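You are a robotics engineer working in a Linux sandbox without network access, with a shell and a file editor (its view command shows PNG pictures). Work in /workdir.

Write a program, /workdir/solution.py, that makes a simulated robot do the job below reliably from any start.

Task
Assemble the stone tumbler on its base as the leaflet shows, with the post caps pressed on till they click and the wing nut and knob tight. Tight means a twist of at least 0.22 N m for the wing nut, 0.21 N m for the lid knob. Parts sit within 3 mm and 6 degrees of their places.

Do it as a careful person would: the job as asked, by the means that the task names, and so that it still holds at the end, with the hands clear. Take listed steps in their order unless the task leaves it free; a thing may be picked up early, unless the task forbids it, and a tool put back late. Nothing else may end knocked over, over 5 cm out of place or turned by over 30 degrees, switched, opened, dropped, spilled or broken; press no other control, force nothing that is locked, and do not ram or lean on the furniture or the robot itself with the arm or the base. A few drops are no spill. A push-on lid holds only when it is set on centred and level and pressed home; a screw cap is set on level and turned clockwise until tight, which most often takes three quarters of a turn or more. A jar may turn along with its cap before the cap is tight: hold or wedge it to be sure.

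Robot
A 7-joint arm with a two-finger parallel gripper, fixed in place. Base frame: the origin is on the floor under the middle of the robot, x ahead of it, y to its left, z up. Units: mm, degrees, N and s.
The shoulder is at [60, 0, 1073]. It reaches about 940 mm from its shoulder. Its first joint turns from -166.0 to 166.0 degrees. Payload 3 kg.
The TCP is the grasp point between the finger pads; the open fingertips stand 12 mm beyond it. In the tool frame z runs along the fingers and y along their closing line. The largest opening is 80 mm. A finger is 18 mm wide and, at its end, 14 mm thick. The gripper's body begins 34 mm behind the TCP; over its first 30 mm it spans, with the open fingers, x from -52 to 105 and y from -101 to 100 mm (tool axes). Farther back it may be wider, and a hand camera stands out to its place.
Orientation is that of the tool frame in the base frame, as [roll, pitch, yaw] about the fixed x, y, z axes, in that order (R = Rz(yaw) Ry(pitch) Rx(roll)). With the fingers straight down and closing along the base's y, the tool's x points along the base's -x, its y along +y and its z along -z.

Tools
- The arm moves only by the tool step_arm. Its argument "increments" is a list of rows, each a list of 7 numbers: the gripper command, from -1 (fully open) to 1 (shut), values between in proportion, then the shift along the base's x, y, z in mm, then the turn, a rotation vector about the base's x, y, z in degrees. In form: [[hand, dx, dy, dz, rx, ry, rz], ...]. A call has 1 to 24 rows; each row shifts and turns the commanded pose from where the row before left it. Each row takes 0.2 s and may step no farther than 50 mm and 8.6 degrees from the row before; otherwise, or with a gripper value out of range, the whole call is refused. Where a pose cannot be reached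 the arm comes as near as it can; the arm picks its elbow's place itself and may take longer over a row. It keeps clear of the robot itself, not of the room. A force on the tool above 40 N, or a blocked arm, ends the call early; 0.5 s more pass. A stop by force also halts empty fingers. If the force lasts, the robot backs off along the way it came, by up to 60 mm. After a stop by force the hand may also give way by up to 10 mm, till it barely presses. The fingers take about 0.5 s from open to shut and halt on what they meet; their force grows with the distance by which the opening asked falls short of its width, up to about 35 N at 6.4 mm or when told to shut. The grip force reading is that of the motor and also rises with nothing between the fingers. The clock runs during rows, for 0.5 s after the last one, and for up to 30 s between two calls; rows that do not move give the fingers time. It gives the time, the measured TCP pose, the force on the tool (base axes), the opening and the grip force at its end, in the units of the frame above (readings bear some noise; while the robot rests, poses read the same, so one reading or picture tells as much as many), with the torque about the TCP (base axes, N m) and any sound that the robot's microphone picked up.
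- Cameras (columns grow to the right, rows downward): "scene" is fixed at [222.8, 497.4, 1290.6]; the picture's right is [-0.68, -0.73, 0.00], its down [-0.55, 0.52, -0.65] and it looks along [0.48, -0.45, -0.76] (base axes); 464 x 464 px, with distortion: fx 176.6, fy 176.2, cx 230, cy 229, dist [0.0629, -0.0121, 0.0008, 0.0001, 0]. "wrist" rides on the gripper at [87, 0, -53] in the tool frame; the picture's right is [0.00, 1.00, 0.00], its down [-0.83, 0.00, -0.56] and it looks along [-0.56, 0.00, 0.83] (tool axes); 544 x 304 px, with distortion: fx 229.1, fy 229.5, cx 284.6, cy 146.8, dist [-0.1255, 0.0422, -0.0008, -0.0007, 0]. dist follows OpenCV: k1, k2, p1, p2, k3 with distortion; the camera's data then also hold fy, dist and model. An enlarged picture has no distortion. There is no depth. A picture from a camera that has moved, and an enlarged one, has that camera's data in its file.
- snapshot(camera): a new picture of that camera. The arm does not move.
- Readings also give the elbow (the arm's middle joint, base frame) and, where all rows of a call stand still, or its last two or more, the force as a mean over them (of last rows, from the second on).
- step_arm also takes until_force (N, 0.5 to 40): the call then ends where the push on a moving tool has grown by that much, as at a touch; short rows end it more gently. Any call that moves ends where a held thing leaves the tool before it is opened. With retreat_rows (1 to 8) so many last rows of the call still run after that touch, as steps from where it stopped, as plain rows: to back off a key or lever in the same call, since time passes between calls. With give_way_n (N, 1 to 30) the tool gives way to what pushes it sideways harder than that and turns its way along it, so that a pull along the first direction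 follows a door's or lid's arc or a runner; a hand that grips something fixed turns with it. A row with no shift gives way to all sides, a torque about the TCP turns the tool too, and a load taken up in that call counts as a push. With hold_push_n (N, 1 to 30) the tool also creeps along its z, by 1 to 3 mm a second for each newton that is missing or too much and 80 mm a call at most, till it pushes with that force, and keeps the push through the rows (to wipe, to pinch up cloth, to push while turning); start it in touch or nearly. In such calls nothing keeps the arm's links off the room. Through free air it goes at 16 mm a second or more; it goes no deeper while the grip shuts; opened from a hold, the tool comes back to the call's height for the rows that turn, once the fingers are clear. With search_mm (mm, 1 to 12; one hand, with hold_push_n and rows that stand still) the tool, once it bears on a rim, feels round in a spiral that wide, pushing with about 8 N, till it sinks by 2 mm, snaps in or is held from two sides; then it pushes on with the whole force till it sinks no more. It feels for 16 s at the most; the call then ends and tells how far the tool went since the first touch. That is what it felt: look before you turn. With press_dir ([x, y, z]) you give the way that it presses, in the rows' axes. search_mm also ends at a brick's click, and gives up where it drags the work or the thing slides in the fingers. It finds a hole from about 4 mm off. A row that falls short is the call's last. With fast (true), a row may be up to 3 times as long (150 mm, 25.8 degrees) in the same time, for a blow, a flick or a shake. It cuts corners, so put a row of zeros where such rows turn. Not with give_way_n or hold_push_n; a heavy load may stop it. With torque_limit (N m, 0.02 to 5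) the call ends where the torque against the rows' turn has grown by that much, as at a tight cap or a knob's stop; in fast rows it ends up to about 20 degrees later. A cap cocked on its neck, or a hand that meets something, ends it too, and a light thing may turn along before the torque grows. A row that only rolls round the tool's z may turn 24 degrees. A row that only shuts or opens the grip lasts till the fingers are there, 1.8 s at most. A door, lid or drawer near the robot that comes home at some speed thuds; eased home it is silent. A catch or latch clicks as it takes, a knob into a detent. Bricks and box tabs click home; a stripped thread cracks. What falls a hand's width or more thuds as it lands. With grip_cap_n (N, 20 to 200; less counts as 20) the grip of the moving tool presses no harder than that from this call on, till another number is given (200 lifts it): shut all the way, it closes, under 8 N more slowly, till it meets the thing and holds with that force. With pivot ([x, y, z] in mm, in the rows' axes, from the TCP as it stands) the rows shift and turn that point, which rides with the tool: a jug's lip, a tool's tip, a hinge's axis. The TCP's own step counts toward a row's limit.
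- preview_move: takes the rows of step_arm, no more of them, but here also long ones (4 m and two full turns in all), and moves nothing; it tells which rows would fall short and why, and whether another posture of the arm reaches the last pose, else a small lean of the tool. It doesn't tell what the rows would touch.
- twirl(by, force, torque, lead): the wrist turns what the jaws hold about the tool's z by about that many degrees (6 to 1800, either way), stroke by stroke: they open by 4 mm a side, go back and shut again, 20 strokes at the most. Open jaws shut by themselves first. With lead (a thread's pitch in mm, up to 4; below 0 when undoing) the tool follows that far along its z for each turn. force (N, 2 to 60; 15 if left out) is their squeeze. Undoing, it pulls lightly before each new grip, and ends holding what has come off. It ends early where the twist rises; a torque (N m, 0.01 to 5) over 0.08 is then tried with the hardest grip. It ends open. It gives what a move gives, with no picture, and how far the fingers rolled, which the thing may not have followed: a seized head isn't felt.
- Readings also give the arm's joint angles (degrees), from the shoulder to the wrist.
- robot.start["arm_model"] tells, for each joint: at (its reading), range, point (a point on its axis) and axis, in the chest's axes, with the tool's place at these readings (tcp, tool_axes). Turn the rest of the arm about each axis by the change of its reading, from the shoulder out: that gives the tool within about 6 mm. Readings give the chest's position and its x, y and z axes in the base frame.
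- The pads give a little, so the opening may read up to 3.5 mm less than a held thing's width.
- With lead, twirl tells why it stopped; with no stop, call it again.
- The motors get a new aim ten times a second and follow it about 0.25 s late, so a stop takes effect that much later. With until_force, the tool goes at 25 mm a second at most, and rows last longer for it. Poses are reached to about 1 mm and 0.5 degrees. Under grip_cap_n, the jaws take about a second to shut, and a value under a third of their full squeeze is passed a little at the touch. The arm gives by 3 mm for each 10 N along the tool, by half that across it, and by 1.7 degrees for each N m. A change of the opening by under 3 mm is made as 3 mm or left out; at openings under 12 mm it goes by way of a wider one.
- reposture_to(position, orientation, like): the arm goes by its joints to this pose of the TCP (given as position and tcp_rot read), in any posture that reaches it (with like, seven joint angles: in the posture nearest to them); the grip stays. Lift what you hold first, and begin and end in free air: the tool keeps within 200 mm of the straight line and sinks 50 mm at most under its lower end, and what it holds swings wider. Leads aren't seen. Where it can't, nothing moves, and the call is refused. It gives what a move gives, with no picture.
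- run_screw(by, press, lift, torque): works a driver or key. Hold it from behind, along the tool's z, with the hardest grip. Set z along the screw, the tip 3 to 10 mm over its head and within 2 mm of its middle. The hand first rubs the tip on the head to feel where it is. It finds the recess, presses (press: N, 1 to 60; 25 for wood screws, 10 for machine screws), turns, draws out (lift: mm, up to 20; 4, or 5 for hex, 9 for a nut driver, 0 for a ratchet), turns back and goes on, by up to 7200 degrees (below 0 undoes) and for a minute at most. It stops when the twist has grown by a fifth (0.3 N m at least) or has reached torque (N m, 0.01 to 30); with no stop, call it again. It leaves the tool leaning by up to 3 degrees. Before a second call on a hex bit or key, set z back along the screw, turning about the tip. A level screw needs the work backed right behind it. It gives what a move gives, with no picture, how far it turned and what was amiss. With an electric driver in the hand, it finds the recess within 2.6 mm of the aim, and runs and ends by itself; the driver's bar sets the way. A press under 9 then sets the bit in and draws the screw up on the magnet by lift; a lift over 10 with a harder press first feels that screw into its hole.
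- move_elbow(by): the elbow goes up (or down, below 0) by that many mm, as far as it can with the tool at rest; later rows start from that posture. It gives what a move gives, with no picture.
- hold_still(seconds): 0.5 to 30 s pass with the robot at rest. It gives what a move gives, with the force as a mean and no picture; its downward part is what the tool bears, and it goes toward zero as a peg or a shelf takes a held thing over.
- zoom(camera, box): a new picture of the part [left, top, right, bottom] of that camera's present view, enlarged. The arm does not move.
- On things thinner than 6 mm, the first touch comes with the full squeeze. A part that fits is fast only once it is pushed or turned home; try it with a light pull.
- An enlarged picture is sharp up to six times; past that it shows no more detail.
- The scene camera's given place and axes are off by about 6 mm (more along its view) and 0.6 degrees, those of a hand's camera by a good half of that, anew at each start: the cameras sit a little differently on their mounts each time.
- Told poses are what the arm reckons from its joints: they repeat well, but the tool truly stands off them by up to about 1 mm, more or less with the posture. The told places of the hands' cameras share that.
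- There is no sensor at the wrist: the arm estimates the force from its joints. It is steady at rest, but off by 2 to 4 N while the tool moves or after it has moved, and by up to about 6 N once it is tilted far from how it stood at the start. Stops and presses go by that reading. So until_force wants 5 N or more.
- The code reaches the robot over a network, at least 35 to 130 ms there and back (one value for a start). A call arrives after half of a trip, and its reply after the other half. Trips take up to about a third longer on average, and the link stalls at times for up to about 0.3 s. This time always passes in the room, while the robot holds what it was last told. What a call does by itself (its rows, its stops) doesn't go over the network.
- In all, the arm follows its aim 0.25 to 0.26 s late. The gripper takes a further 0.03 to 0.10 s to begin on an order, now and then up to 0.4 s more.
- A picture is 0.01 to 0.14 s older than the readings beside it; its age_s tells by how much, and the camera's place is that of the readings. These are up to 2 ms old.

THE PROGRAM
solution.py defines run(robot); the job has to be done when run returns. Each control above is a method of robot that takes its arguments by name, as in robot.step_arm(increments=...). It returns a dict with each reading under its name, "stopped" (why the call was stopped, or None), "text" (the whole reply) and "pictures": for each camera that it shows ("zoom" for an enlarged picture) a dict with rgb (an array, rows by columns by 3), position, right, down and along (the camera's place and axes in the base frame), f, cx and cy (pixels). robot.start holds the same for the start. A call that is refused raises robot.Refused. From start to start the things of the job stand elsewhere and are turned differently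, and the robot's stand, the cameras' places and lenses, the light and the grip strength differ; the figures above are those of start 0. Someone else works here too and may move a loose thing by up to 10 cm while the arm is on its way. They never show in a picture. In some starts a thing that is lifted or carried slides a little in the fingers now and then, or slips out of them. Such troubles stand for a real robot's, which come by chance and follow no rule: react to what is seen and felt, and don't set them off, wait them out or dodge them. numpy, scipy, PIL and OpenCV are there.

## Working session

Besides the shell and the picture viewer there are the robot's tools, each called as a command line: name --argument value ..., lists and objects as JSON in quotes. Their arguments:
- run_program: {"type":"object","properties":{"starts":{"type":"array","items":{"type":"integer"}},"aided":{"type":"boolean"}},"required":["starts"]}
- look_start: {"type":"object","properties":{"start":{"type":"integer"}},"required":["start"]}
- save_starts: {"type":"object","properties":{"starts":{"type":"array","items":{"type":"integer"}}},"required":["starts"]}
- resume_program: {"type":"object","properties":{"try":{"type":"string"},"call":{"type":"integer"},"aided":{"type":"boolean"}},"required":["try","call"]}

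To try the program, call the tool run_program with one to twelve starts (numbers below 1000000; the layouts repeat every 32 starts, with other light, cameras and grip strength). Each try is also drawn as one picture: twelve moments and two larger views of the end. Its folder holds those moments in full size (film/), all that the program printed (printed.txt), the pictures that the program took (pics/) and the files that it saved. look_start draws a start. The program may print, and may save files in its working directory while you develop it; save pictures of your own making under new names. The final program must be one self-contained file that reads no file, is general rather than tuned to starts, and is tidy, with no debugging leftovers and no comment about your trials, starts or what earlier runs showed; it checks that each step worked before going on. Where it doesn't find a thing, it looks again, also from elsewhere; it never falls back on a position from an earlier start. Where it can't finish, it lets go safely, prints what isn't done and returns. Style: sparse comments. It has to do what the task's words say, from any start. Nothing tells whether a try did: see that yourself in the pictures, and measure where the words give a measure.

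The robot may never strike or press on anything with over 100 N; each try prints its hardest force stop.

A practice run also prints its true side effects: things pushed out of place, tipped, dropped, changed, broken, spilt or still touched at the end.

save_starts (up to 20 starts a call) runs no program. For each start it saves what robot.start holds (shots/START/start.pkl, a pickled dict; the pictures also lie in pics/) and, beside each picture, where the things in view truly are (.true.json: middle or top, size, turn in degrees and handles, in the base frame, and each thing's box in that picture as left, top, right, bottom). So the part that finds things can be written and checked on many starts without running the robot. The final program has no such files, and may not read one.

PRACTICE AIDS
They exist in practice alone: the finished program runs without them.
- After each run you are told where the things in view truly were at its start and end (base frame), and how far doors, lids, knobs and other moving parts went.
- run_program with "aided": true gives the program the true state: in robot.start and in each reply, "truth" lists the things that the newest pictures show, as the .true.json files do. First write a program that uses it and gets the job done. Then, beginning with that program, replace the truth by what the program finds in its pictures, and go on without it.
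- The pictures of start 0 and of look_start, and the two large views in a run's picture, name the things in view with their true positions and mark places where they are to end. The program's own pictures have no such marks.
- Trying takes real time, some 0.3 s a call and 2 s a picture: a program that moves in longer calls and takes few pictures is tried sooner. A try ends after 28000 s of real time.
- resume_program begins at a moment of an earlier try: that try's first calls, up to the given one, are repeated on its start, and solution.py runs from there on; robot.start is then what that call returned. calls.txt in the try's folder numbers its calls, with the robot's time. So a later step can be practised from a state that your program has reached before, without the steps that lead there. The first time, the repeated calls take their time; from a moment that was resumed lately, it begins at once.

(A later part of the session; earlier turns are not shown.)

View /workdir/v.png

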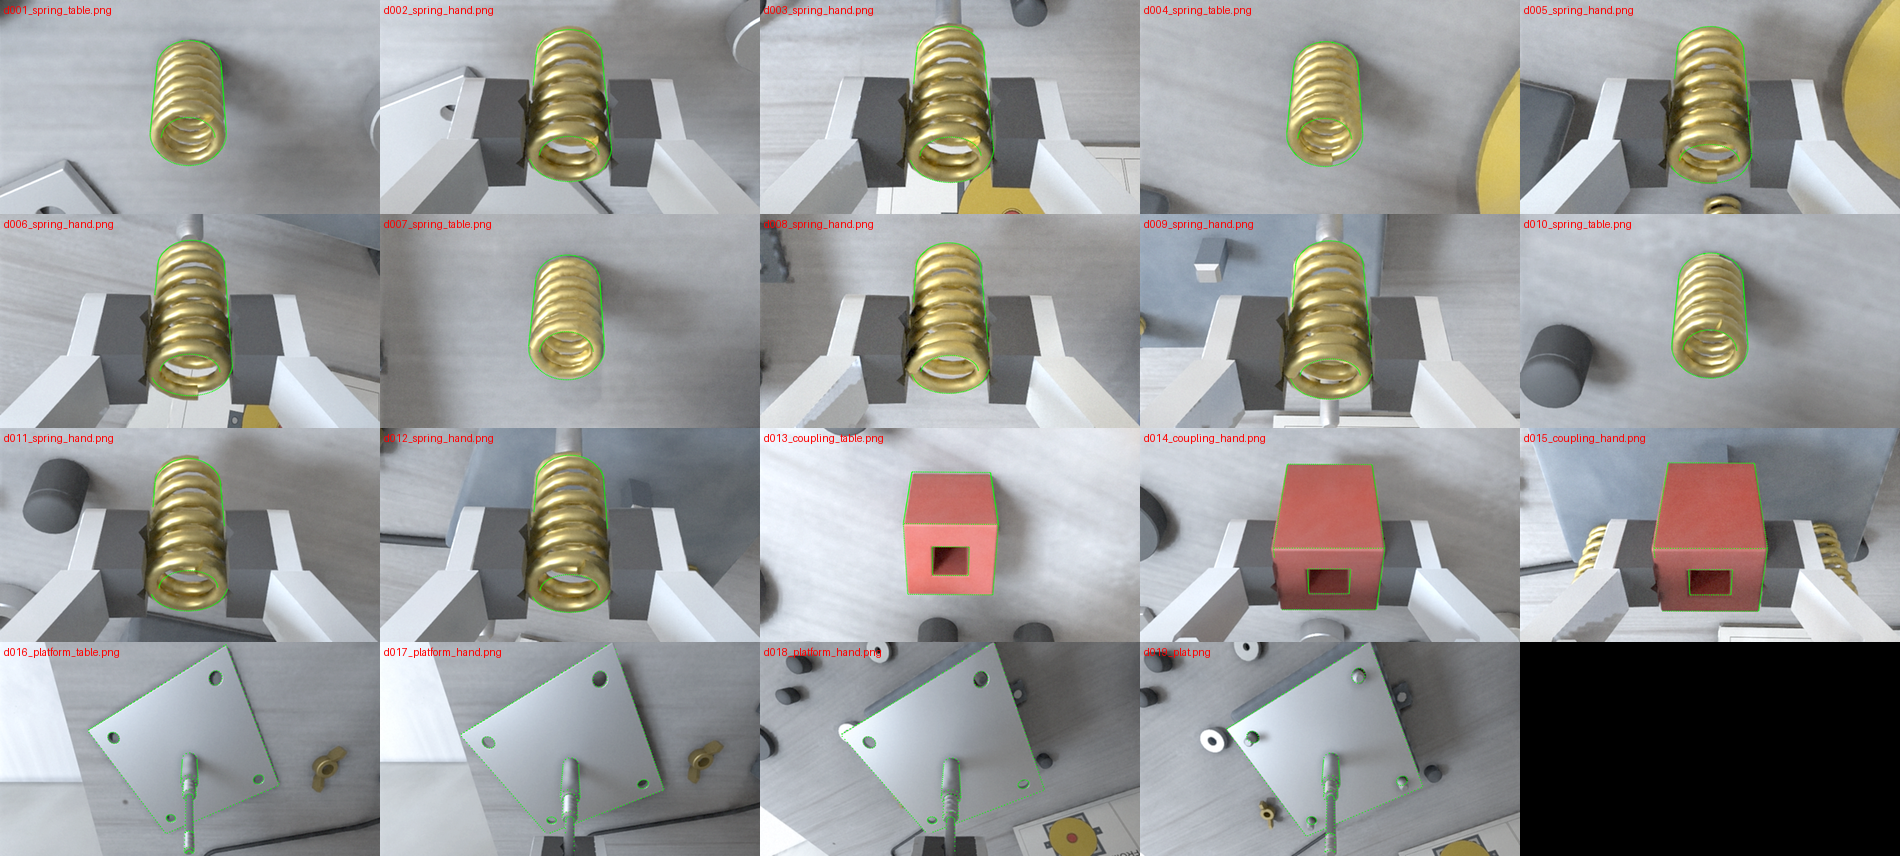

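```bash
cd /workdir; ls -la; cat build.sh; cat p1_geom.py
```

```text
total 4148
drwxr-xr-x  7 agent agent    4096 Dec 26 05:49 .
drwxr-xr-x 22 root  root     4096 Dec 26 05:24 ..
drwxr-xr-x  2 agent agent    4096 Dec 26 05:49 __pycache__
-rw-r--r--  1 agent agent      91 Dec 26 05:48 build.sh
-rw-r--r--  1 agent agent   21675 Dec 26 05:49 core.py
-rw-r--r--  1 agent agent     712 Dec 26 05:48 dbg.py
-rw-r--r--  1 agent agent    2761 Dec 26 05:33 dev.py
-rw-r--r--  1 agent agent    3329 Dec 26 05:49 exp.py
-rw-r--r--  1 agent agent    1317 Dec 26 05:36 lay.py
-rw-r--r--  1 agent agent    1737 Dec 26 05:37 m1.py
-rw-r--r--  1 agent agent    1208 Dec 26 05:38 m2.py
-rw-r--r--  1 agent agent    1702 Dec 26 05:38 m3.py
-rw-r--r--  1 agent agent     608 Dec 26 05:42 m4.py
-rw-r--r--  1 agent agent    1956 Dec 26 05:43 m5.py
-rw-r--r--  1 agent agent    2113 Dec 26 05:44 m6.py
-rw-r--r--  1 agent agent    3458 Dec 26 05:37 meas.py
-rw-r--r--  1 agent agent     968 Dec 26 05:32 mont.py
-rw-r--r--  1 agent agent     503 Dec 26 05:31 ov.py
-rw-r--r--  1 agent agent    9141 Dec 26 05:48 p1_geom.py
-rw-r--r--  1 agent agent    7979 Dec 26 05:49 p2_vision.py
-rw-r--r--  1 agent agent    4555 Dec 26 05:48 p3_arm.py
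drwxr-xr-x  2 agent agent    4096 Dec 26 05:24 pics
drwxr-xr-x  7 agent agent    4096 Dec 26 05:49 runs
drwxr-xr-x 18 agent agent    4096 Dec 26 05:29 shots
-rw-r--r--  1 agent agent     701 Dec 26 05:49 solution.py
drwxr-xr-x  3 agent agent    4096 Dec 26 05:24 start0
-rw-r--r--  1 agent agent     996 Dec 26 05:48 t1.py
-rw-r--r--  1 agent agent 2130401 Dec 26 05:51 v.png
-rw-r--r--  1 agent agent 1961612 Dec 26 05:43 v1.png
cd /workdir; cat p1_geom.py p2_vision.py p3_arm.py $(ls p[4-9]_*.py 2>/dev/null) > core.py
"""Assembles the stone tumbler: finds the parts by their outlines and stacks them in the leaflet's order."""
from functools import cached_property
from itertools import product

import cv2
import numpy as np
from scipy.optimize import least_squares
from scipy.spatial import ConvexHull
from scipy.spatial.transform import Rotation

TABLE = 730.0
SHOULDER = np.array([60.0, 0.0, 1073.0])


class Trouble(Exception):
    """A step did not work."""


# ---------------------------------------------------------------- poses (4 x 4; mm, degrees)

def twist(move=(0, 0, 0), turn=(0, 0, 0)):
    pose = np.eye(4)
    pose[:3, :3] = Rotation.from_rotvec(turn, degrees=True).as_matrix()
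    pose[:3, 3] = move
    return pose


def untwist(pose):
    return np.r_[pose[:3, 3], Rotation.from_matrix(pose[:3, :3]).as_rotvec(degrees=True)]


def frame(x=0.0, y=0.0, z=0.0, yaw=0.0):
    return twist((x, y, z), (0, 0, yaw))


def apply(pose, points):
    return np.asarray(points, float) @ pose[:3, :3].T + pose[:3, 3]


def inv(pose):
    return np.linalg.inv(pose)


def unit(v):
    return v / np.maximum(np.linalg.norm(v, axis=-1, keepdims=True), 1e-9)


def wrap(angle, period=360.0):
    return (angle + period / 2) % period - period / 2


def heading(v):
    return np.degrees(np.arctan2(v[1], v[0]))


def azimuth(point):
    return heading(np.asarray(point)[:2] - SHOULDER[:2])


def lean_of(pose):
    return np.degrees(np.arccos(np.clip(pose[2, 2], -1, 1)))


def apart(a, b):
    return np.linalg.norm(a[:2, 3] - b[:2, 3])


def span(reach, step):
    return np.arange(-int(reach / step), int(reach / step) + 1) * float(step)


DOWN = np.diag([-1.0, 1.0, -1.0, 1.0])


def hand_pose(point, yaw, tilt=0.0):
    """Fingers down; at yaw 0 the camera is on the -x side, and a positive tilt raises it."""
    return frame(*point, yaw) @ DOWN @ twist(turn=(0, tilt, 0))


def yaw_of(tool):
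    q = Rotation.from_matrix((tool @ DOWN)[:3, :3]).as_quat()
    return wrap(2 * np.degrees(np.arctan2(q[2], q[3])))


# ---------------------------------------------------------------- shapes

class Lathe:
    """A solid of revolution; the profile runs anticlockwise in (r, z)."""

    def __init__(self, profile, at=(0, 0), creases=True):
        self.profile = np.array(profile, float)
        self.at = np.r_[at, 0.0]
        self.run = np.roll(self.profile, -1, 0) - self.profile
        self.normal = unit(self.run[:, ::-1] * (1, -1))
        self.sharp = creases & ((self.normal * np.roll(self.normal, 1, 0)).sum(1) < 0.85)
        size = (self.profile.max(0) * 10 + 12).astype(int)
        mask = np.zeros(size[::-1], np.uint8)
        cv2.fillPoly(mask, [np.round(self.profile * 10 + (0, 5)).astype(np.int32)], 1)
        self.mask = cv2.erode(mask, np.ones((5, 5))) > 0

    def contains(self, points):
        p = points - self.at
        col = np.minimum(np.hypot(p[..., 0], p[..., 1]) * 10 + 0.5, self.mask.shape[1] - 1)
        row = np.clip(p[..., 2] * 10 + 5.5, 0, self.mask.shape[0] - 1)
        return self.mask[row.astype(int), col.astype(int)]

    def edges(self, eye, step):
        eye = eye - self.at
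        rho, toward = np.hypot(eye[0], eye[1]) + 1e-6, np.arctan2(eye[1], eye[0])
        for i, ((r, z), (dr, dz), (nr, nz)) in enumerate(zip(self.profile, self.run, self.normal)):
            if r > 0:
                a = np.linspace(0, 2 * np.pi, max(12, int(2 * np.pi * r / step)), endpoint=False)
                front = [n[0] * (rho * np.cos(a - toward) - r) + n[1] * (eye[2] - z) > 0
                         for n in self.normal[[i - 1, i]]]
                a = a[front[0] | front[1] if self.sharp[i] else front[0] ^ front[1]]
                yield (self.at + np.c_[r * np.cos(a), r * np.sin(a), z + 0 * a],
                       np.c_[-np.sin(a), np.cos(a), 0 * a])
            if nr > 0.05 and abs(r + nz / nr * (z - eye[2])) < rho:
                side = np.arccos((r + nz / nr * (z - eye[2])) / rho)
                for a in (toward - side, toward + side):
                    out = np.array([np.cos(a), np.sin(a), 0])
                    start = self.at + r * out + (0, 0, z)
                    yield along(start, start + dr * out + (0, 0, dz), step)


class Hull:
    """The convex hull of some points."""

    def __init__(self, points):
        hull = ConvexHull(points)
        self.planes = np.unique(hull.equations.round(4), axis=0)
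        self.lines = []
        for f, others in enumerate(hull.neighbors):
            for k, g in enumerate(others):
                normals = hull.equations[[f, g], :3]
                if f < g and normals[0] @ normals[1] < 0.9999:
                    self.lines.append((*hull.points[np.delete(hull.simplices[f], k)], normals))

    def contains(self, points):
        return (points @ self.planes[:, :3].T + self.planes[:, 3]).max(-1) < -0.15

    def edges(self, eye, step):
        for a, b, normals in self.lines:
            front = normals @ (eye - a) > 0
            if front[0] != front[1] or (front[0] and normals[0] @ normals[1] < 0.92):
                yield along(a, b, step)


class Opening:
    """Something cut out of a solid; only its rim is drawn."""

    def __init__(self, solid, rim):
        self.contains, self.rim = solid.contains, np.array(rim, float)

    def edges(self, eye, step):
        for a, b in zip(self.rim, np.roll(self.rim, 1, 0)):
            yield along(a, b, min(step, np.linalg.norm(b - a)))


def along(a, b, step):
    n = int(np.linalg.norm(b - a) / step + 0.5)
    return a + (np.arange(n)[:, None] + 0.5) / max(n, 1) * (b - a), np.tile(unit(b - a), (n, 1))


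class Shape:
    def __init__(self, solids, openings=()):
        self.solids, self.openings = solids, openings

    def contains(self, points):
        inside = np.any([s.contains(points) for s in self.solids], 0)
        for opening in self.openings:
            inside &= ~opening.contains(points)
        return inside

    def edges(self, eye, step):
        pieces = [e for s in (*self.solids, *self.openings) for e in s.edges(eye, step)]
        return np.vstack([p for p, _ in pieces]), np.vstack([t for _, t in pieces])


def square(half, z):
    return [(half, half, z), (-half, half, z), (-half, -half, z), (half, -half, z)]


def circle(r, z, at=(0, 0), n=16):
    a = np.arange(n) * 2 * np.pi / n
    return np.c_[at[0] + r * np.cos(a), at[1] + r * np.sin(a), z + 0 * a]


def box(xs, ys, zs):
    return Hull(list(product(xs, ys, zs)))


def ring(outer, inner, height, bevel=0.7):
    return Lathe([(inner, 0), (outer - bevel, 0), (outer, bevel), (outer, height - bevel),
                  (outer - bevel, height), (inner, height)])


def rounded_block(half, height, r):
    arc = np.radians([0, 22.5, 45, 67.5, 90])
    ball = [(np.cos(a) * np.cos(b), np.sin(a) * np.cos(b), np.sin(b)) for a in arc for b in arc]
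    corner = np.array(ball) * r + (half - r, half - r, height / 2 - r)
    return Hull(np.vstack([corner * s for s in product((1, -1), repeat=3)]) + (0, 0, height / 2))


POSTS = [p[:2] for p in square(50, 0)]
POST_TOP, SHAFT_TOP, ROD_TOP, THREAD_TOP = 103.0, 68.0, 129.0, 72.0
WING = [(8, 2), (14, 2), (22, 9), (21, 18.8), (15, 18.8), (8, 12)]
ROD = [(0, 4), (6.8, 4), (6.8, 51), (4.8, 53), (4.8, 70.5), (2.4, 72.5), (2.4, 114), (2.5, 114),
       (2.5, 127.5), (1.4, ROD_TOP), (0, ROD_TOP)]

SHAPES = {
    'base': Shape([rounded_block(75, 50, 5), Hull(square(5, 50) + square(5, 65) + square(3.5, SHAFT_TOP))] +
                  [Lathe([(0, 50), (4, 50), (4, 100), (2.5, POST_TOP), (0, POST_TOP)], p) for p in POSTS]),
    'spring': Shape([Lathe([(6.3, 0.5), (8.2, 0.5), (9, 2), (9, 32), (8.2, 33.5), (6.3, 33.5)], creases=False)]),
    'coupling': Shape([Hull(square(13.85, 0) + square(13.85, 32.9))],
                      [Opening(Hull(square(5.9, -1) + square(5.9, 34)), square(5.6, 33))]),
    'platform': Shape([Hull(square(65.9, 0) + square(65.9, 4)), Lathe(ROD)],
                      [Opening(Lathe([(0, 0), (5.3, 0), (5.3, 5), (0, 5)], p), circle(5.1, 4, p)) for p in POSTS]),
    'cap': Shape([Lathe([(0, 0), (8.9, 0), (8.9, 17), (8.2, 18.8), (6.5, 20), (0, 20)], creases=False)]),
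    'cushion': Shape([ring(27, 7.65, 10)]),
    'bowl': Shape([Lathe([(7.4, 0), (40, 0), (58, 14), (69, 32), (73.6, 52), (73.6, 75), (69.7, 75), (69.7, 52),
                          (65, 33), (55, 17), (38, 4), (27, 4), (15, 40), (7.4, 40)])]),
    'spacer': Shape([ring(14, 5.5, 10)]),
    'nut': Shape([ring(9.6, 5.25, 12)] + [Hull([(s * r, y, z) for r, z in WING for y in (-2, 2)]) for s in (1, -1)]),
    'lid': Shape([Lathe([(3.4, 0), (69, 0), (69, 6), (75, 6), (75, 10), (18, 10), (18, 28), (3.4, 28)])]),
    'washer': Shape([ring(12, 3.5, 10)]),
    'knob': Shape([Lathe([(0, 0), (15.5, 0), (15.5, 11), (15, 15.3), (14.2, 17), (12.5, 18), (0, 18)], creases=False)]),
}


def finger_shape(gap):
    solids = []
    for s in (1, -1):
        y = gap / 2
        solids.append(box((-9.5, 9.5), (s * (y - 0.5), s * (y + 15)), (-7, 12.7)))
        solids.append(Hull([(x, s * (y + dy), z) for x in (-11, 11) for dy, z in
                            ((6, -6), (16, -5), (27, -24), (27, -42), (8, -42), (9, -24))]))
    return Shape(solids)
```

```bash
cd /workdir; cat p2_vision.py p3_arm.py
```

```text
# ---------------------------------------------------------------- pictures

class View:
    """A picture with its camera; `hidden_by` lists the (shape, pose) pairs that ride with the camera."""

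    def __init__(self, picture, mount=np.eye(4), hidden_by=()):
        u, _, v = np.linalg.svd(np.c_[picture['right'], picture['down'], picture['along']])
        self.told = np.r_[np.c_[u @ v, picture['position']], [[0, 0, 0, 1]]]
        self.pose = self.told @ mount
        self.focal = np.array([picture['f'], picture.get('fy', picture['f'])])
        self.centre = np.array([picture['cx'], picture['cy']])
        self.dist = np.array(picture.get('dist', np.zeros(5)), float)
        self.rgb = np.asarray(picture['rgb'])
        self.size = np.array(self.rgb.shape[1::-1])
        self.hidden_by = list(hidden_by)

    @property
    def eye(self):
        return self.pose[:3, 3]

    def project(self, points):
        q = (points - self.eye) @ self.pose[:3, :3]
        xy = q[..., :2] / np.maximum(q[..., 2:], 1e-3)
        if self.dist.any():
            k1, k2, p1, p2, k3 = self.dist
            x, y = np.clip(xy[..., 0], -2.5, 2.5), np.clip(xy[..., 1], -2.5, 2.5)
            r = x * x + y * y
            gain = 1 + r * (k1 + r * (k2 + r * k3))
            xy = np.where((r < 5)[..., None], np.stack([x * gain + 2 * p1 * x * y + p2 * (r + 2 * x * x),
                                                        y * gain + p1 * (r + 2 * y * y) + 2 * p2 * x * y], -1), 99)
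        return self.centre + self.focal * xy

    def within(self, uv, margin=3):
        return ((uv >= margin) & (uv < self.size - 1 - margin)).all(-1)

    def scale(self, point):
        """Pixels per mm at that point."""
        return self.focal[0] / max((point - self.eye) @ self.pose[:3, 2], 20)

    @cached_property
    def tones(self):
        """Log brightness, red against green, and green against blue."""
        r, g, b = cv2.split(np.log(cv2.GaussianBlur(self.rgb.astype(np.float32), (0, 0), 0.8) + 8))
        return cv2.merge([(r + g + b) / 3, r - g, g - b])


def sample(image, uv):
    uv = uv.astype(np.float32)
    return cv2.remap(image, uv[..., 0], uv[..., 1], cv2.INTER_LINEAR, borderMode=cv2.BORDER_REPLICATE)


def slopes(tones, blur=0.0):
    """Gradients as complex numbers, in units of what bare surfaces show."""
    if blur > 0.3:
        tones = cv2.GaussianBlur(tones, (0, 0), blur)
    g = cv2.Scharr(tones, cv2.CV_32F, 1, 0) + 1j * cv2.Scharr(tones, cv2.CV_32F, 0, 1)
    size = np.linalg.norm(g[::3, ::3], axis=-1)
    return g / (2.5 * np.median(size[size > 0]) + 0.01)


def edge_field(tones, blur=0.0):
    """Edge direction as a doubled angle, of length 0 (no edge) to 1."""
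    g = slopes(tones, blur)
    return (g * g).sum(-1) / ((np.abs(g) ** 2).sum(-1) + 1)


RAY_STEPS = np.r_[0.5, 1, 1.6, 2.3, np.arange(3, 30, 1.5), np.arange(30, 150, 3)]


def in_sight(points, eye, blockers):
    rays = points[:, None] + unit(eye - points)[:, None] * RAY_STEPS[:, None]
    seen = np.ones(len(points), bool)
    for shape, pose in blockers:
        seen[seen] = ~shape.contains(apply(inv(pose), rays[seen])).any(1)
    return seen


def outline(shape, pose, view, blockers=(), count=300):
    """Points and directions (base frame) of the edges that this view should show."""
    eye = apply(inv(pose), view.eye)
    length = 3.0 * view.within(view.project(apply(pose, shape.edges(eye, 3.0)[0]))).sum()
    step = max(length / count, 1.5 / view.scale(pose[:3, 3]))
    points, tangents = shape.edges(eye, step)
    points, tangents = apply(pose, points), tangents @ pose[:3, :3].T
    keep = view.within(view.project(points))
    keep[keep] = in_sight(points[keep], view.eye, [(shape, pose), *view.hidden_by, *blockers])
    return points[keep], tangents[keep]


def best_match(shape, poses, views, blockers=(), step=1.0):
    """The pose whose outline lies best on the pictures' edges; the poses lie about `step` mm apart."""
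    poses = np.array(poses)
    middle = poses[len(poses) // 2]
    scores, total = np.zeros(len(poses)), 1
    for view in views:
        points, tangents = outline(shape, middle, view, blockers, 200)
        if len(points) < 10:
            continue
        field = edge_field(view.tones, 0.45 * step * view.scale(points.mean(0)))
        field = cv2.merge([field.real, field.imag])
        ends = [apply(inv(middle), p) for p in (points, points + 0.1 * tangents)]
        a, b = (view.project(p @ poses[:, :3, :3].transpose(0, 2, 1) + poses[:, None, :3, 3]) for p in ends)
        t, f = unit(b - a), sample(field, a)
        agree = f[..., 0] * (t[..., 1] ** 2 - t[..., 0] ** 2) - 2 * f[..., 1] * t[..., 0] * t[..., 1]
        scores += (agree * view.within(a)).sum(1)
        total += len(points)
    return poses[scores.argmax()], scores.max() / total


def edge_candidates(view, points, tangents, reach):
    """Edges across each outline point: their offsets (px), their strengths, and the outline's normals."""
    uv = view.project(points)
    t = unit(view.project(points + 0.1 * tangents) - uv)
    normals = t[:, ::-1] * (1, -1)
    s = span(reach + 1, 0.5)
    g = slopes(view.tones)
    line = uv[:, None] + s[:, None] * normals[:, None]
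    across = sum(sample(part, line + k * t[:, None]) * normals[:, None, axis, None]
                 for axis, part in enumerate((g.real.copy(), g.imag.copy())) for k in (-2, 0, 2))
    size = np.linalg.norm(across, axis=-1) / 3
    a, b, c = size[:, :-2], size[:, 1:-1], size[:, 2:]
    offsets = s[1:-1] + 0.25 * np.clip((a - c) / np.minimum(a - 2 * b + c, -1e-6), -2, 2)
    return offsets, ((b > a) & (b >= c)) * b * b / (b * b + 1), normals


class Fit:
    """Pulls a shape's outline onto the edges in some views.

    The pose may shift and turn in the axes of `about`, by roughly `freedom` (three mm, three degrees).
    `quality` is the share of the outline that then lies on an edge.
    """

    def __init__(self, shape, pose, views, freedom, about=None, blockers=(), reach=1.5, count=500):
        about = pose if about is None else about
        prior = np.diag(1 / np.maximum(freedom, 1e-4) ** 2)
        nudges = [about @ twist(e[:3], e[3:]) @ inv(about) for e in 0.01 * np.eye(6)]
        self.pose, self.quality, self.information, self.points = pose, 0.0, prior, 0
        x = np.zeros(6)
        for width in (reach, reach / 2, reach / 4):
            rows = []
            for view in views:
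                points, tangents = outline(shape, self.pose, view, blockers, count)
                if len(points) >= 10:
                    px = max(width * view.scale(points.mean(0)), 1.5)
                    offsets, strengths, normals = edge_candidates(view, points, tangents, 2 * px)
                    uv = view.project(points)
                    rates = np.array([((view.project(apply(n, points)) - uv) * normals).sum(1) for n in nudges]).T * 100
                    rows.append((offsets, strengths, rates, px))
            if not rows:
                return
            dx = np.zeros(6)
            for shrink in np.repeat([0.7, 0.5, 0.35], 4):
                self.information, pull = prior.copy(), -prior @ x
                for offsets, strengths, rates, px in rows:
                    sigma = max(shrink * px, 0.7)
                    w = strengths * np.exp(-0.5 * ((offsets - (rates @ dx)[:, None]) / sigma) ** 2)
                    mass = w.sum(1)
                    weight = mass / (mass + 0.3) / (4 * sigma ** 2)
                    self.information += (rates.T * weight) @ rates
                    pull += (rates.T * weight) @ ((w * offsets).sum(1) / (mass + 1e-9))
                dx = np.linalg.solve(self.information, pull)
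            x += dx
            self.pose = about @ twist(x[:3], x[3:]) @ inv(about) @ pose
        hits = np.concatenate([(s * np.exp(-0.5 * ((o - (r @ dx)[:, None]) / max(1.0, 0.6 * px)) ** 2)).max(1)
                               for o, s, r, px in rows])
        self.quality, self.points = hits.mean(), len(hits)


# ---------------------------------------------------------------- the arm

YAW_RANGE = (-108.0, 198.0)


def unwound(yaw, point):
    """The yaw, counted so that the last joint stays within its travel at that point."""
    middle = azimuth(point) + np.mean(YAW_RANGE)
    return middle + wrap(yaw - middle)


def raised(pose, dz):
    return frame(z=dz) @ pose


class Arm:
    def __init__(self, robot):
        self.robot, self.grip, self.mount = robot, -1.0, np.eye(4)
        self.read(robot.start)
        self.aim = self.pose
        self.lens = robot.start['pictures']['wrist']
        self.bracket = inv(self.pose) @ View(self.lens).told

    def read(self, reply):
        self.reply = reply
        self.pose = twist(reply['position'], Rotation.from_euler('xyz', reply['tcp_rot'], degrees=True).as_rotvec(degrees=True))
        self.gap = reply['finger_gap']
        self.force = np.array(reply.get('mean force', reply['ft_force']))
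        self.joints = np.array(reply['joint angles'])
        self.stopped = reply['stopped']
        return reply

    @property
    def point(self):
        return self.pose[:3, 3]

    def follow(self, poses, rest=1, **options):
        """Commands these poses, one per row. False if the arm stopped on the way."""
        poses = list(poses)
        poses += [poses[-1] if poses else self.aim] * rest
        for first in range(0, len(poses), 24):
            rows = []
            for pose in poses[first:first + 24]:
                turn = untwist(pose @ inv(self.aim))[3:]
                rows.append([self.grip, *map(float, pose[:3, 3] - self.aim[:3, 3]), *map(float, turn)])
                self.aim = pose
            self.read(self.robot.step_arm(increments=rows, **options))
            if self.stopped:
                self.aim = self.pose
                return False
        return True

    def line(self, start, goal, step=35.0, turn_step=7.0):
        """Poses along a straight line, the yaw going the way that the last joint allows."""
        yaws = [unwound(yaw_of(p), p[:3, 3]) for p in (start, goal)]
        leans = [untwist(frame(yaw=-y) @ p @ DOWN)[3:] for y, p in zip(yaws, (start, goal))]
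        turn = abs(yaws[1] - yaws[0]) + np.linalg.norm(leans[1] - leans[0])
        n = int(np.ceil(max(np.linalg.norm(goal[:3, 3] - start[:3, 3]) / step, turn / turn_step, 0.01)))
        shares = np.arange(1, n + 1) / n
        if n > 2 and step > 10:
            shares = np.r_[0.4 / n, shares[:-1], 1 - 0.4 / n, 1]
        return [frame(*((1 - s) * start[:3, 3] + s * goal[:3, 3]), (1 - s) * yaws[0] + s * yaws[1])
                @ twist(turn=(1 - s) * leans[0] + s * leans[1]) @ DOWN for s in shares]

    def move(self, *goals, step=35.0, rest=2, **options):
        poses = []
        for goal in goals:
            poses += self.line(poses[-1] if poses else self.aim, goal, step)
        return self.follow(poses, rest, **options)

    def settle(self, goal, tolerance=0.25):
        """Takes out what friction leaves between the tool and the goal."""
        for _ in range(4):
            error = goal[:3, 3] - self.point
            turn = untwist(goal @ inv(self.pose))[3:]
            if np.linalg.norm(error[:2]) < tolerance and abs(error[2]) < 2 * tolerance and np.abs(turn).max() < 0.3:
                break
            aim = twist(turn=0.6 * turn) @ self.aim
            aim[:3, 3] = self.aim[:3, 3] + 0.8 * error
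            if not self.move(aim, rest=1):
                break

    def open_to(self, gap, **options):
        self.grip = float(np.clip(1 - gap / 40, -1, 1))
        self.follow([], 3, **options)

    def camera(self, tool=None):
        return (self.pose if tool is None else tool) @ self.bracket @ self.mount

    def view(self, picture):
        view = View(picture, self.mount)
        view.tool = view.told @ inv(self.bracket)
        view.hidden_by = [(finger_shape(self.gap), view.tool)]
        return view

    def snapshot(self):
        return self.view(self.robot.snapshot(camera='wrist')['pictures']['wrist'])

    def zoom(self, points):
        """An enlarged picture that holds these points."""
        view = View(self.lens)
        view.pose = self.camera()
        uv = np.clip(view.project(np.asarray(points)), 0, view.size)
        half = np.maximum((uv.max(0) - uv.min(0)) / 2, view.size / 12)
        middle = np.clip((uv.max(0) + uv.min(0)) / 2, half, view.size - half)
        reply = self.robot.zoom(camera='wrist', box=[float(v) for v in (*(middle - half), *(middle + half))])
        return self.view(reply['pictures']['zoom'])
```

```bash
cd /workdir; cat exp.py; cat solution.py; cat dbg.py; cat mont.py; cat t1.py; ls runs runs/006_start0
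```

```text
from dbg import *
B=frame(597.75,224.3,730,-0.1)
TR={'coupling':[frame(406,40,730,-154)],'spring':[frame(524,30,730),frame(461,331,730),frame(580,379,730),frame(413,138,730)],'platform':[frame(648,-36,730,118)],'cushion':[frame(483,-38,730)],'bowl':[frame(634,498,730)],'spacer':[frame(539,96,730)],'lid':[frame(447,454,730)],'washer':[frame(483,192,730)],'cap':[frame(703,317,730),frame(468,64,730),frame(452,104,730),frame(380,-7,730)],'nut':[frame(655,92,730,-16)],'knob':[frame(504,-116,730)]}
SZ={'coupling':(22,33),'spring':(11,34),'platform':(95,20),'cushion':(29,10),'bowl':(76,75),'spacer':(16,10),'lid':(77,28),'washer':(14,10),'cap':(11,20),'nut':(24,19),'knob':(18,18)}
n=[0]
def save(view,items,tag):
    n[0]+=1; cv2.imwrite(f'd{n[0]:03d}_{tag}.png',draw(view,items)[...,::-1])
def mk(robot,grip=-1):
    if 'wrist' not in robot.start['pictures'] or 'position' not in robot.start:
        r=robot.hold_still(seconds=0.5); r['pictures']=robot.snapshot(camera='wrist')['pictures']; robot.start=r
    a=Arm(robot); a.mount=twist((1.3,3.41,-2.17),(.39,0,0)); a.grip=grip; return a
def st(a,tag=''):
    r=a.reply; ex={k:v for k,v in r.items() if k not in('stopped','text','t','position','tcp_rot','ft_force','mean force','moment','finger_gap','gripper_force','joint angles','elbow','chest position','chest axes','pictures','truth',"joints allow a turn about the tool's z of")}
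    print(f"{tag} t={r['t']} p={a.point} F={a.force} M={r['moment']} gap={a.gap} gf={r['gripper_force']} {(a.stopped or '')[:70]} {ex or ''}")
def bounds(kind,pose,m=5):
    r,h=SZ[kind]; return apply(pose,np.vstack([circle(r+m,-m/2),circle(r+m,h+m/2)]))
def travel(a,goal,z=960):
    up=a.aim.copy(); up[2,3]=max(z,up[2,3]); g=goal.copy(); g[2,3]=max(z,goal[2,3]); a.move(up,g,goal)
def pick(a,kind,pose,G,gap,z=900,hover=55):
    S=SHAPES[kind]; a.grip=1-gap/40
    travel(a,raised(pose@G,hover),z)
    v=a.zoom(bounds(kind,pose,8))
    p,s=best_match(S,[frame(x,y)@pose for x in span(4,.7) for y in span(4,.7)],[v],step=.7)
    f=Fit(S,p,[v],(3,3,0,0,0,3 if kind in('coupling','platform','nut') else 0),reach=.8); save(v,[(S,f.pose)],kind+'_table')
    print(kind,'at',untwist(f.pose),round(f.quality,2))
    g=f.pose@G; a.move(raised(g,12)); a.move(g,step=3,until_force=8); a.settle(g,.4); st(a,' down')
    held=inv(a.pose)@f.pose
    a.open_to(0); st(a,' shut'); a.move(raised(a.aim,25),step=12); st(a,' up')
    return inhand(a,kind,held)
def inhand(a,kind,held):
    S=SHAPES[kind]; v=a.zoom(bounds(kind,a.pose@held,4))
    f=Fit(S,v.tool@held,[v],(1.5,.5,1.5,1,3,2),about=v.tool,reach=1.); save(v,[(S,f.pose)],kind+'_hand')
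    h=inv(v.tool)@f.pose; print('  in hand change',untwist(h@inv(held)),round(f.quality,2)); return h
def place(a,kind,held,target,entry,z=900,force=8,stop=None):
    travel(a,raised(target@inv(held),entry+8),z); held=inhand(a,kind,held); g=target@inv(held)
    a.move(raised(g,entry+2),step=4); a.settle(raised(g,entry+2)); print('  err',untwist(inv(raised(g,entry+2))@a.pose))
    off=a.aim[:3,3]-a.point
    a.move(raised(a.aim,-(entry+2)-2 if stop is None else -(entry+2)+stop),step=1.5,until_force=force); st(a,' in'); print('  part',untwist(inv(target)@a.pose@held))
    return held
def let_go(a,gap,up=40):
    a.open_to(gap); st(a,' open'); a.move(raised(a.aim,up))
def tr(a,name):
    v=a.snapshot()
import sys; sys.path.insert(0,'/workdir')
from exp import *
def run(robot):
    a=mk(robot)
    for k,p in enumerate(TR['spring']):
        h=pick(a,'spring',p,hand_pose((0,0,29),[0,20,0,20][k]),34,z=900)
        place(a,'spring',h,B@frame(*POSTS[[0,3,1,2][k]],50),53); let_go(a,30)
    h=pick(a,'coupling',TR['coupling'][0],hand_pose((0,0,29),180),44)
    place(a,'coupling',h,B@frame(0,0,50,180),18); let_go(a,40)
    h=pick(a,'platform',TR['platform'][0],hand_pose((0,0,104),-118),25,hover=60)
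    place(a,'platform',h,B@frame(0,0,84,90),19,z=965); let_go(a,25,60)
    v=a.zoom(bounds('platform',B@frame(0,0,84))); save(v,[(SHAPES['platform'],B@frame(0,0,84))],'plat')
    a.move(raised(a.aim,20))
import json, numpy as np, cv2, pickle
from PIL import Image
from core import *
from mont import mont
def pic(path):
    d=json.load(open(path[:-4]+'.json')); d['rgb']=np.asarray(Image.open(path).convert('RGB')); return d
def draw(view,items,blockers=(),k=2,count=400):
    a=view.rgb/255; a=(a/max(np.percentile(a,99.5),.05)).clip(0,1)**.8
    im=cv2.resize((a*255).astype('uint8'),None,fx=k,fy=k,interpolation=cv2.INTER_CUBIC)
    for shape,pose in items:
        P,_=outline(shape,pose,view,blockers,count)
        for u in view.project(P): cv2.circle(im,(int((u[0]*k+(k-1)/2)*8),int((u[1]*k+(k-1)/2)*8)),9,(0,255,0),-1,cv2.LINE_AA,3)
    return im
np.set_printoptions(precision=2,suppress=True,linewidth=160)
import sys, numpy as np
from PIL import Image, ImageDraw
def mont(files, cols=3, w=600, out='/workdir/v.png', gam=True):
    ims=[]
    for f in files:
        im=Image.open(f).convert('RGB') if isinstance(f,str) else Image.fromarray(f)
        if gam:
            a=np.asarray(im).astype(float)/255
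            a=(a/max(np.percentile(a,99.5),0.05)).clip(0,1)**0.8
            im=Image.fromarray((a*255).astype('uint8'))
        im=im.resize((w,int(w*im.height/im.width)),Image.LANCZOS)
        if isinstance(f,str): ImageDraw.Draw(im).text((4,4),f.split('/')[-1],fill=(255,0,0))
        ims.append(im)
    rows=[ims[i:i+cols] for i in range(0,len(ims),cols)]
    H=sum(max(i.height for i in r) for r in rows)
    W=Image.new('RGB',(w*min(cols,len(ims)),H)); y=0
    for r in rows:
        for k,i in enumerate(r): W.paste(i,(k*w,y))
        y+=max(i.height for i in r)
    W.save(out)
if __name__=='__main__':
    mont(sys.argv[3:],int(sys.argv[1]),int(sys.argv[2]))
from dbg import *
import time
M=twist((1.3,3.41,-2.17),(.39,0,0))
L=lambda n,r=4:View(pic(f'runs/{r:03d}_start0/pics/{n:03d}_zoom.png'),M)
ims=[]
for name,ns,pose in [('base',[L(2),L(14)],frame(598,224,730,0)),('base',[L(17,5),L(18,5),L(23,5),L(24,5)],frame(598,224,730,0)),('platform',[L(22),L(24)],frame(648,-36,730,118)),('nut',[L(57)],frame(655,92,730,-16)),('spring',[L(32)],frame(524,30,730)),('spacer',[L(44)],frame(539,96,730)),('cap',[L(52)],frame(468,64,730)),('knob',[L(62)],frame(504,-116,730)),('coupling',[L(27)],frame(406,40,730,-154)),('lid',[L(67)],frame(447,454,730)),('bowl',[L(74)],frame(634,498,730))]:
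    t=time.time(); S=SHAPES[name]
    p,s=best_match(S,[frame(x,y)@pose for x in span(5,.7) for y in span(5,.7)],ns,step=.7); t1=time.time()
    f=Fit(S,p,ns,(3,3,0,0,0,3),reach=.8)
    print(name,untwist(p),round(s,2),untwist(f.pose),round(f.quality,2),f.points,round(t1-t,2),round(time.time()-t1,2))
    ims+=[draw(v,[(S,f.pose)]) for v in ns]
mont(ims,4,470,gam=False)
runs:
002_start0
003_start0
004_start0
005_start0
006_start0

runs/006_start0:
calls.txt
d001_spring_table.png
d002_spring_hand.png
d003_spring_hand.png
d004_spring_table.png
d005_spring_hand.png
d006_spring_hand.png
d007_spring_table.png
d008_spring_hand.png
d009_spring_hand.png
d010_spring_table.png
d011_spring_hand.png
d012_spring_hand.png
d013_coupling_table.png
d014_coupling_hand.png
d015_coupling_hand.png
d016_platform_table.png
d017_platform_hand.png
d018_platform_hand.png
d019_plat.png
film
film.png
pics
printed.txt
solution.py
```

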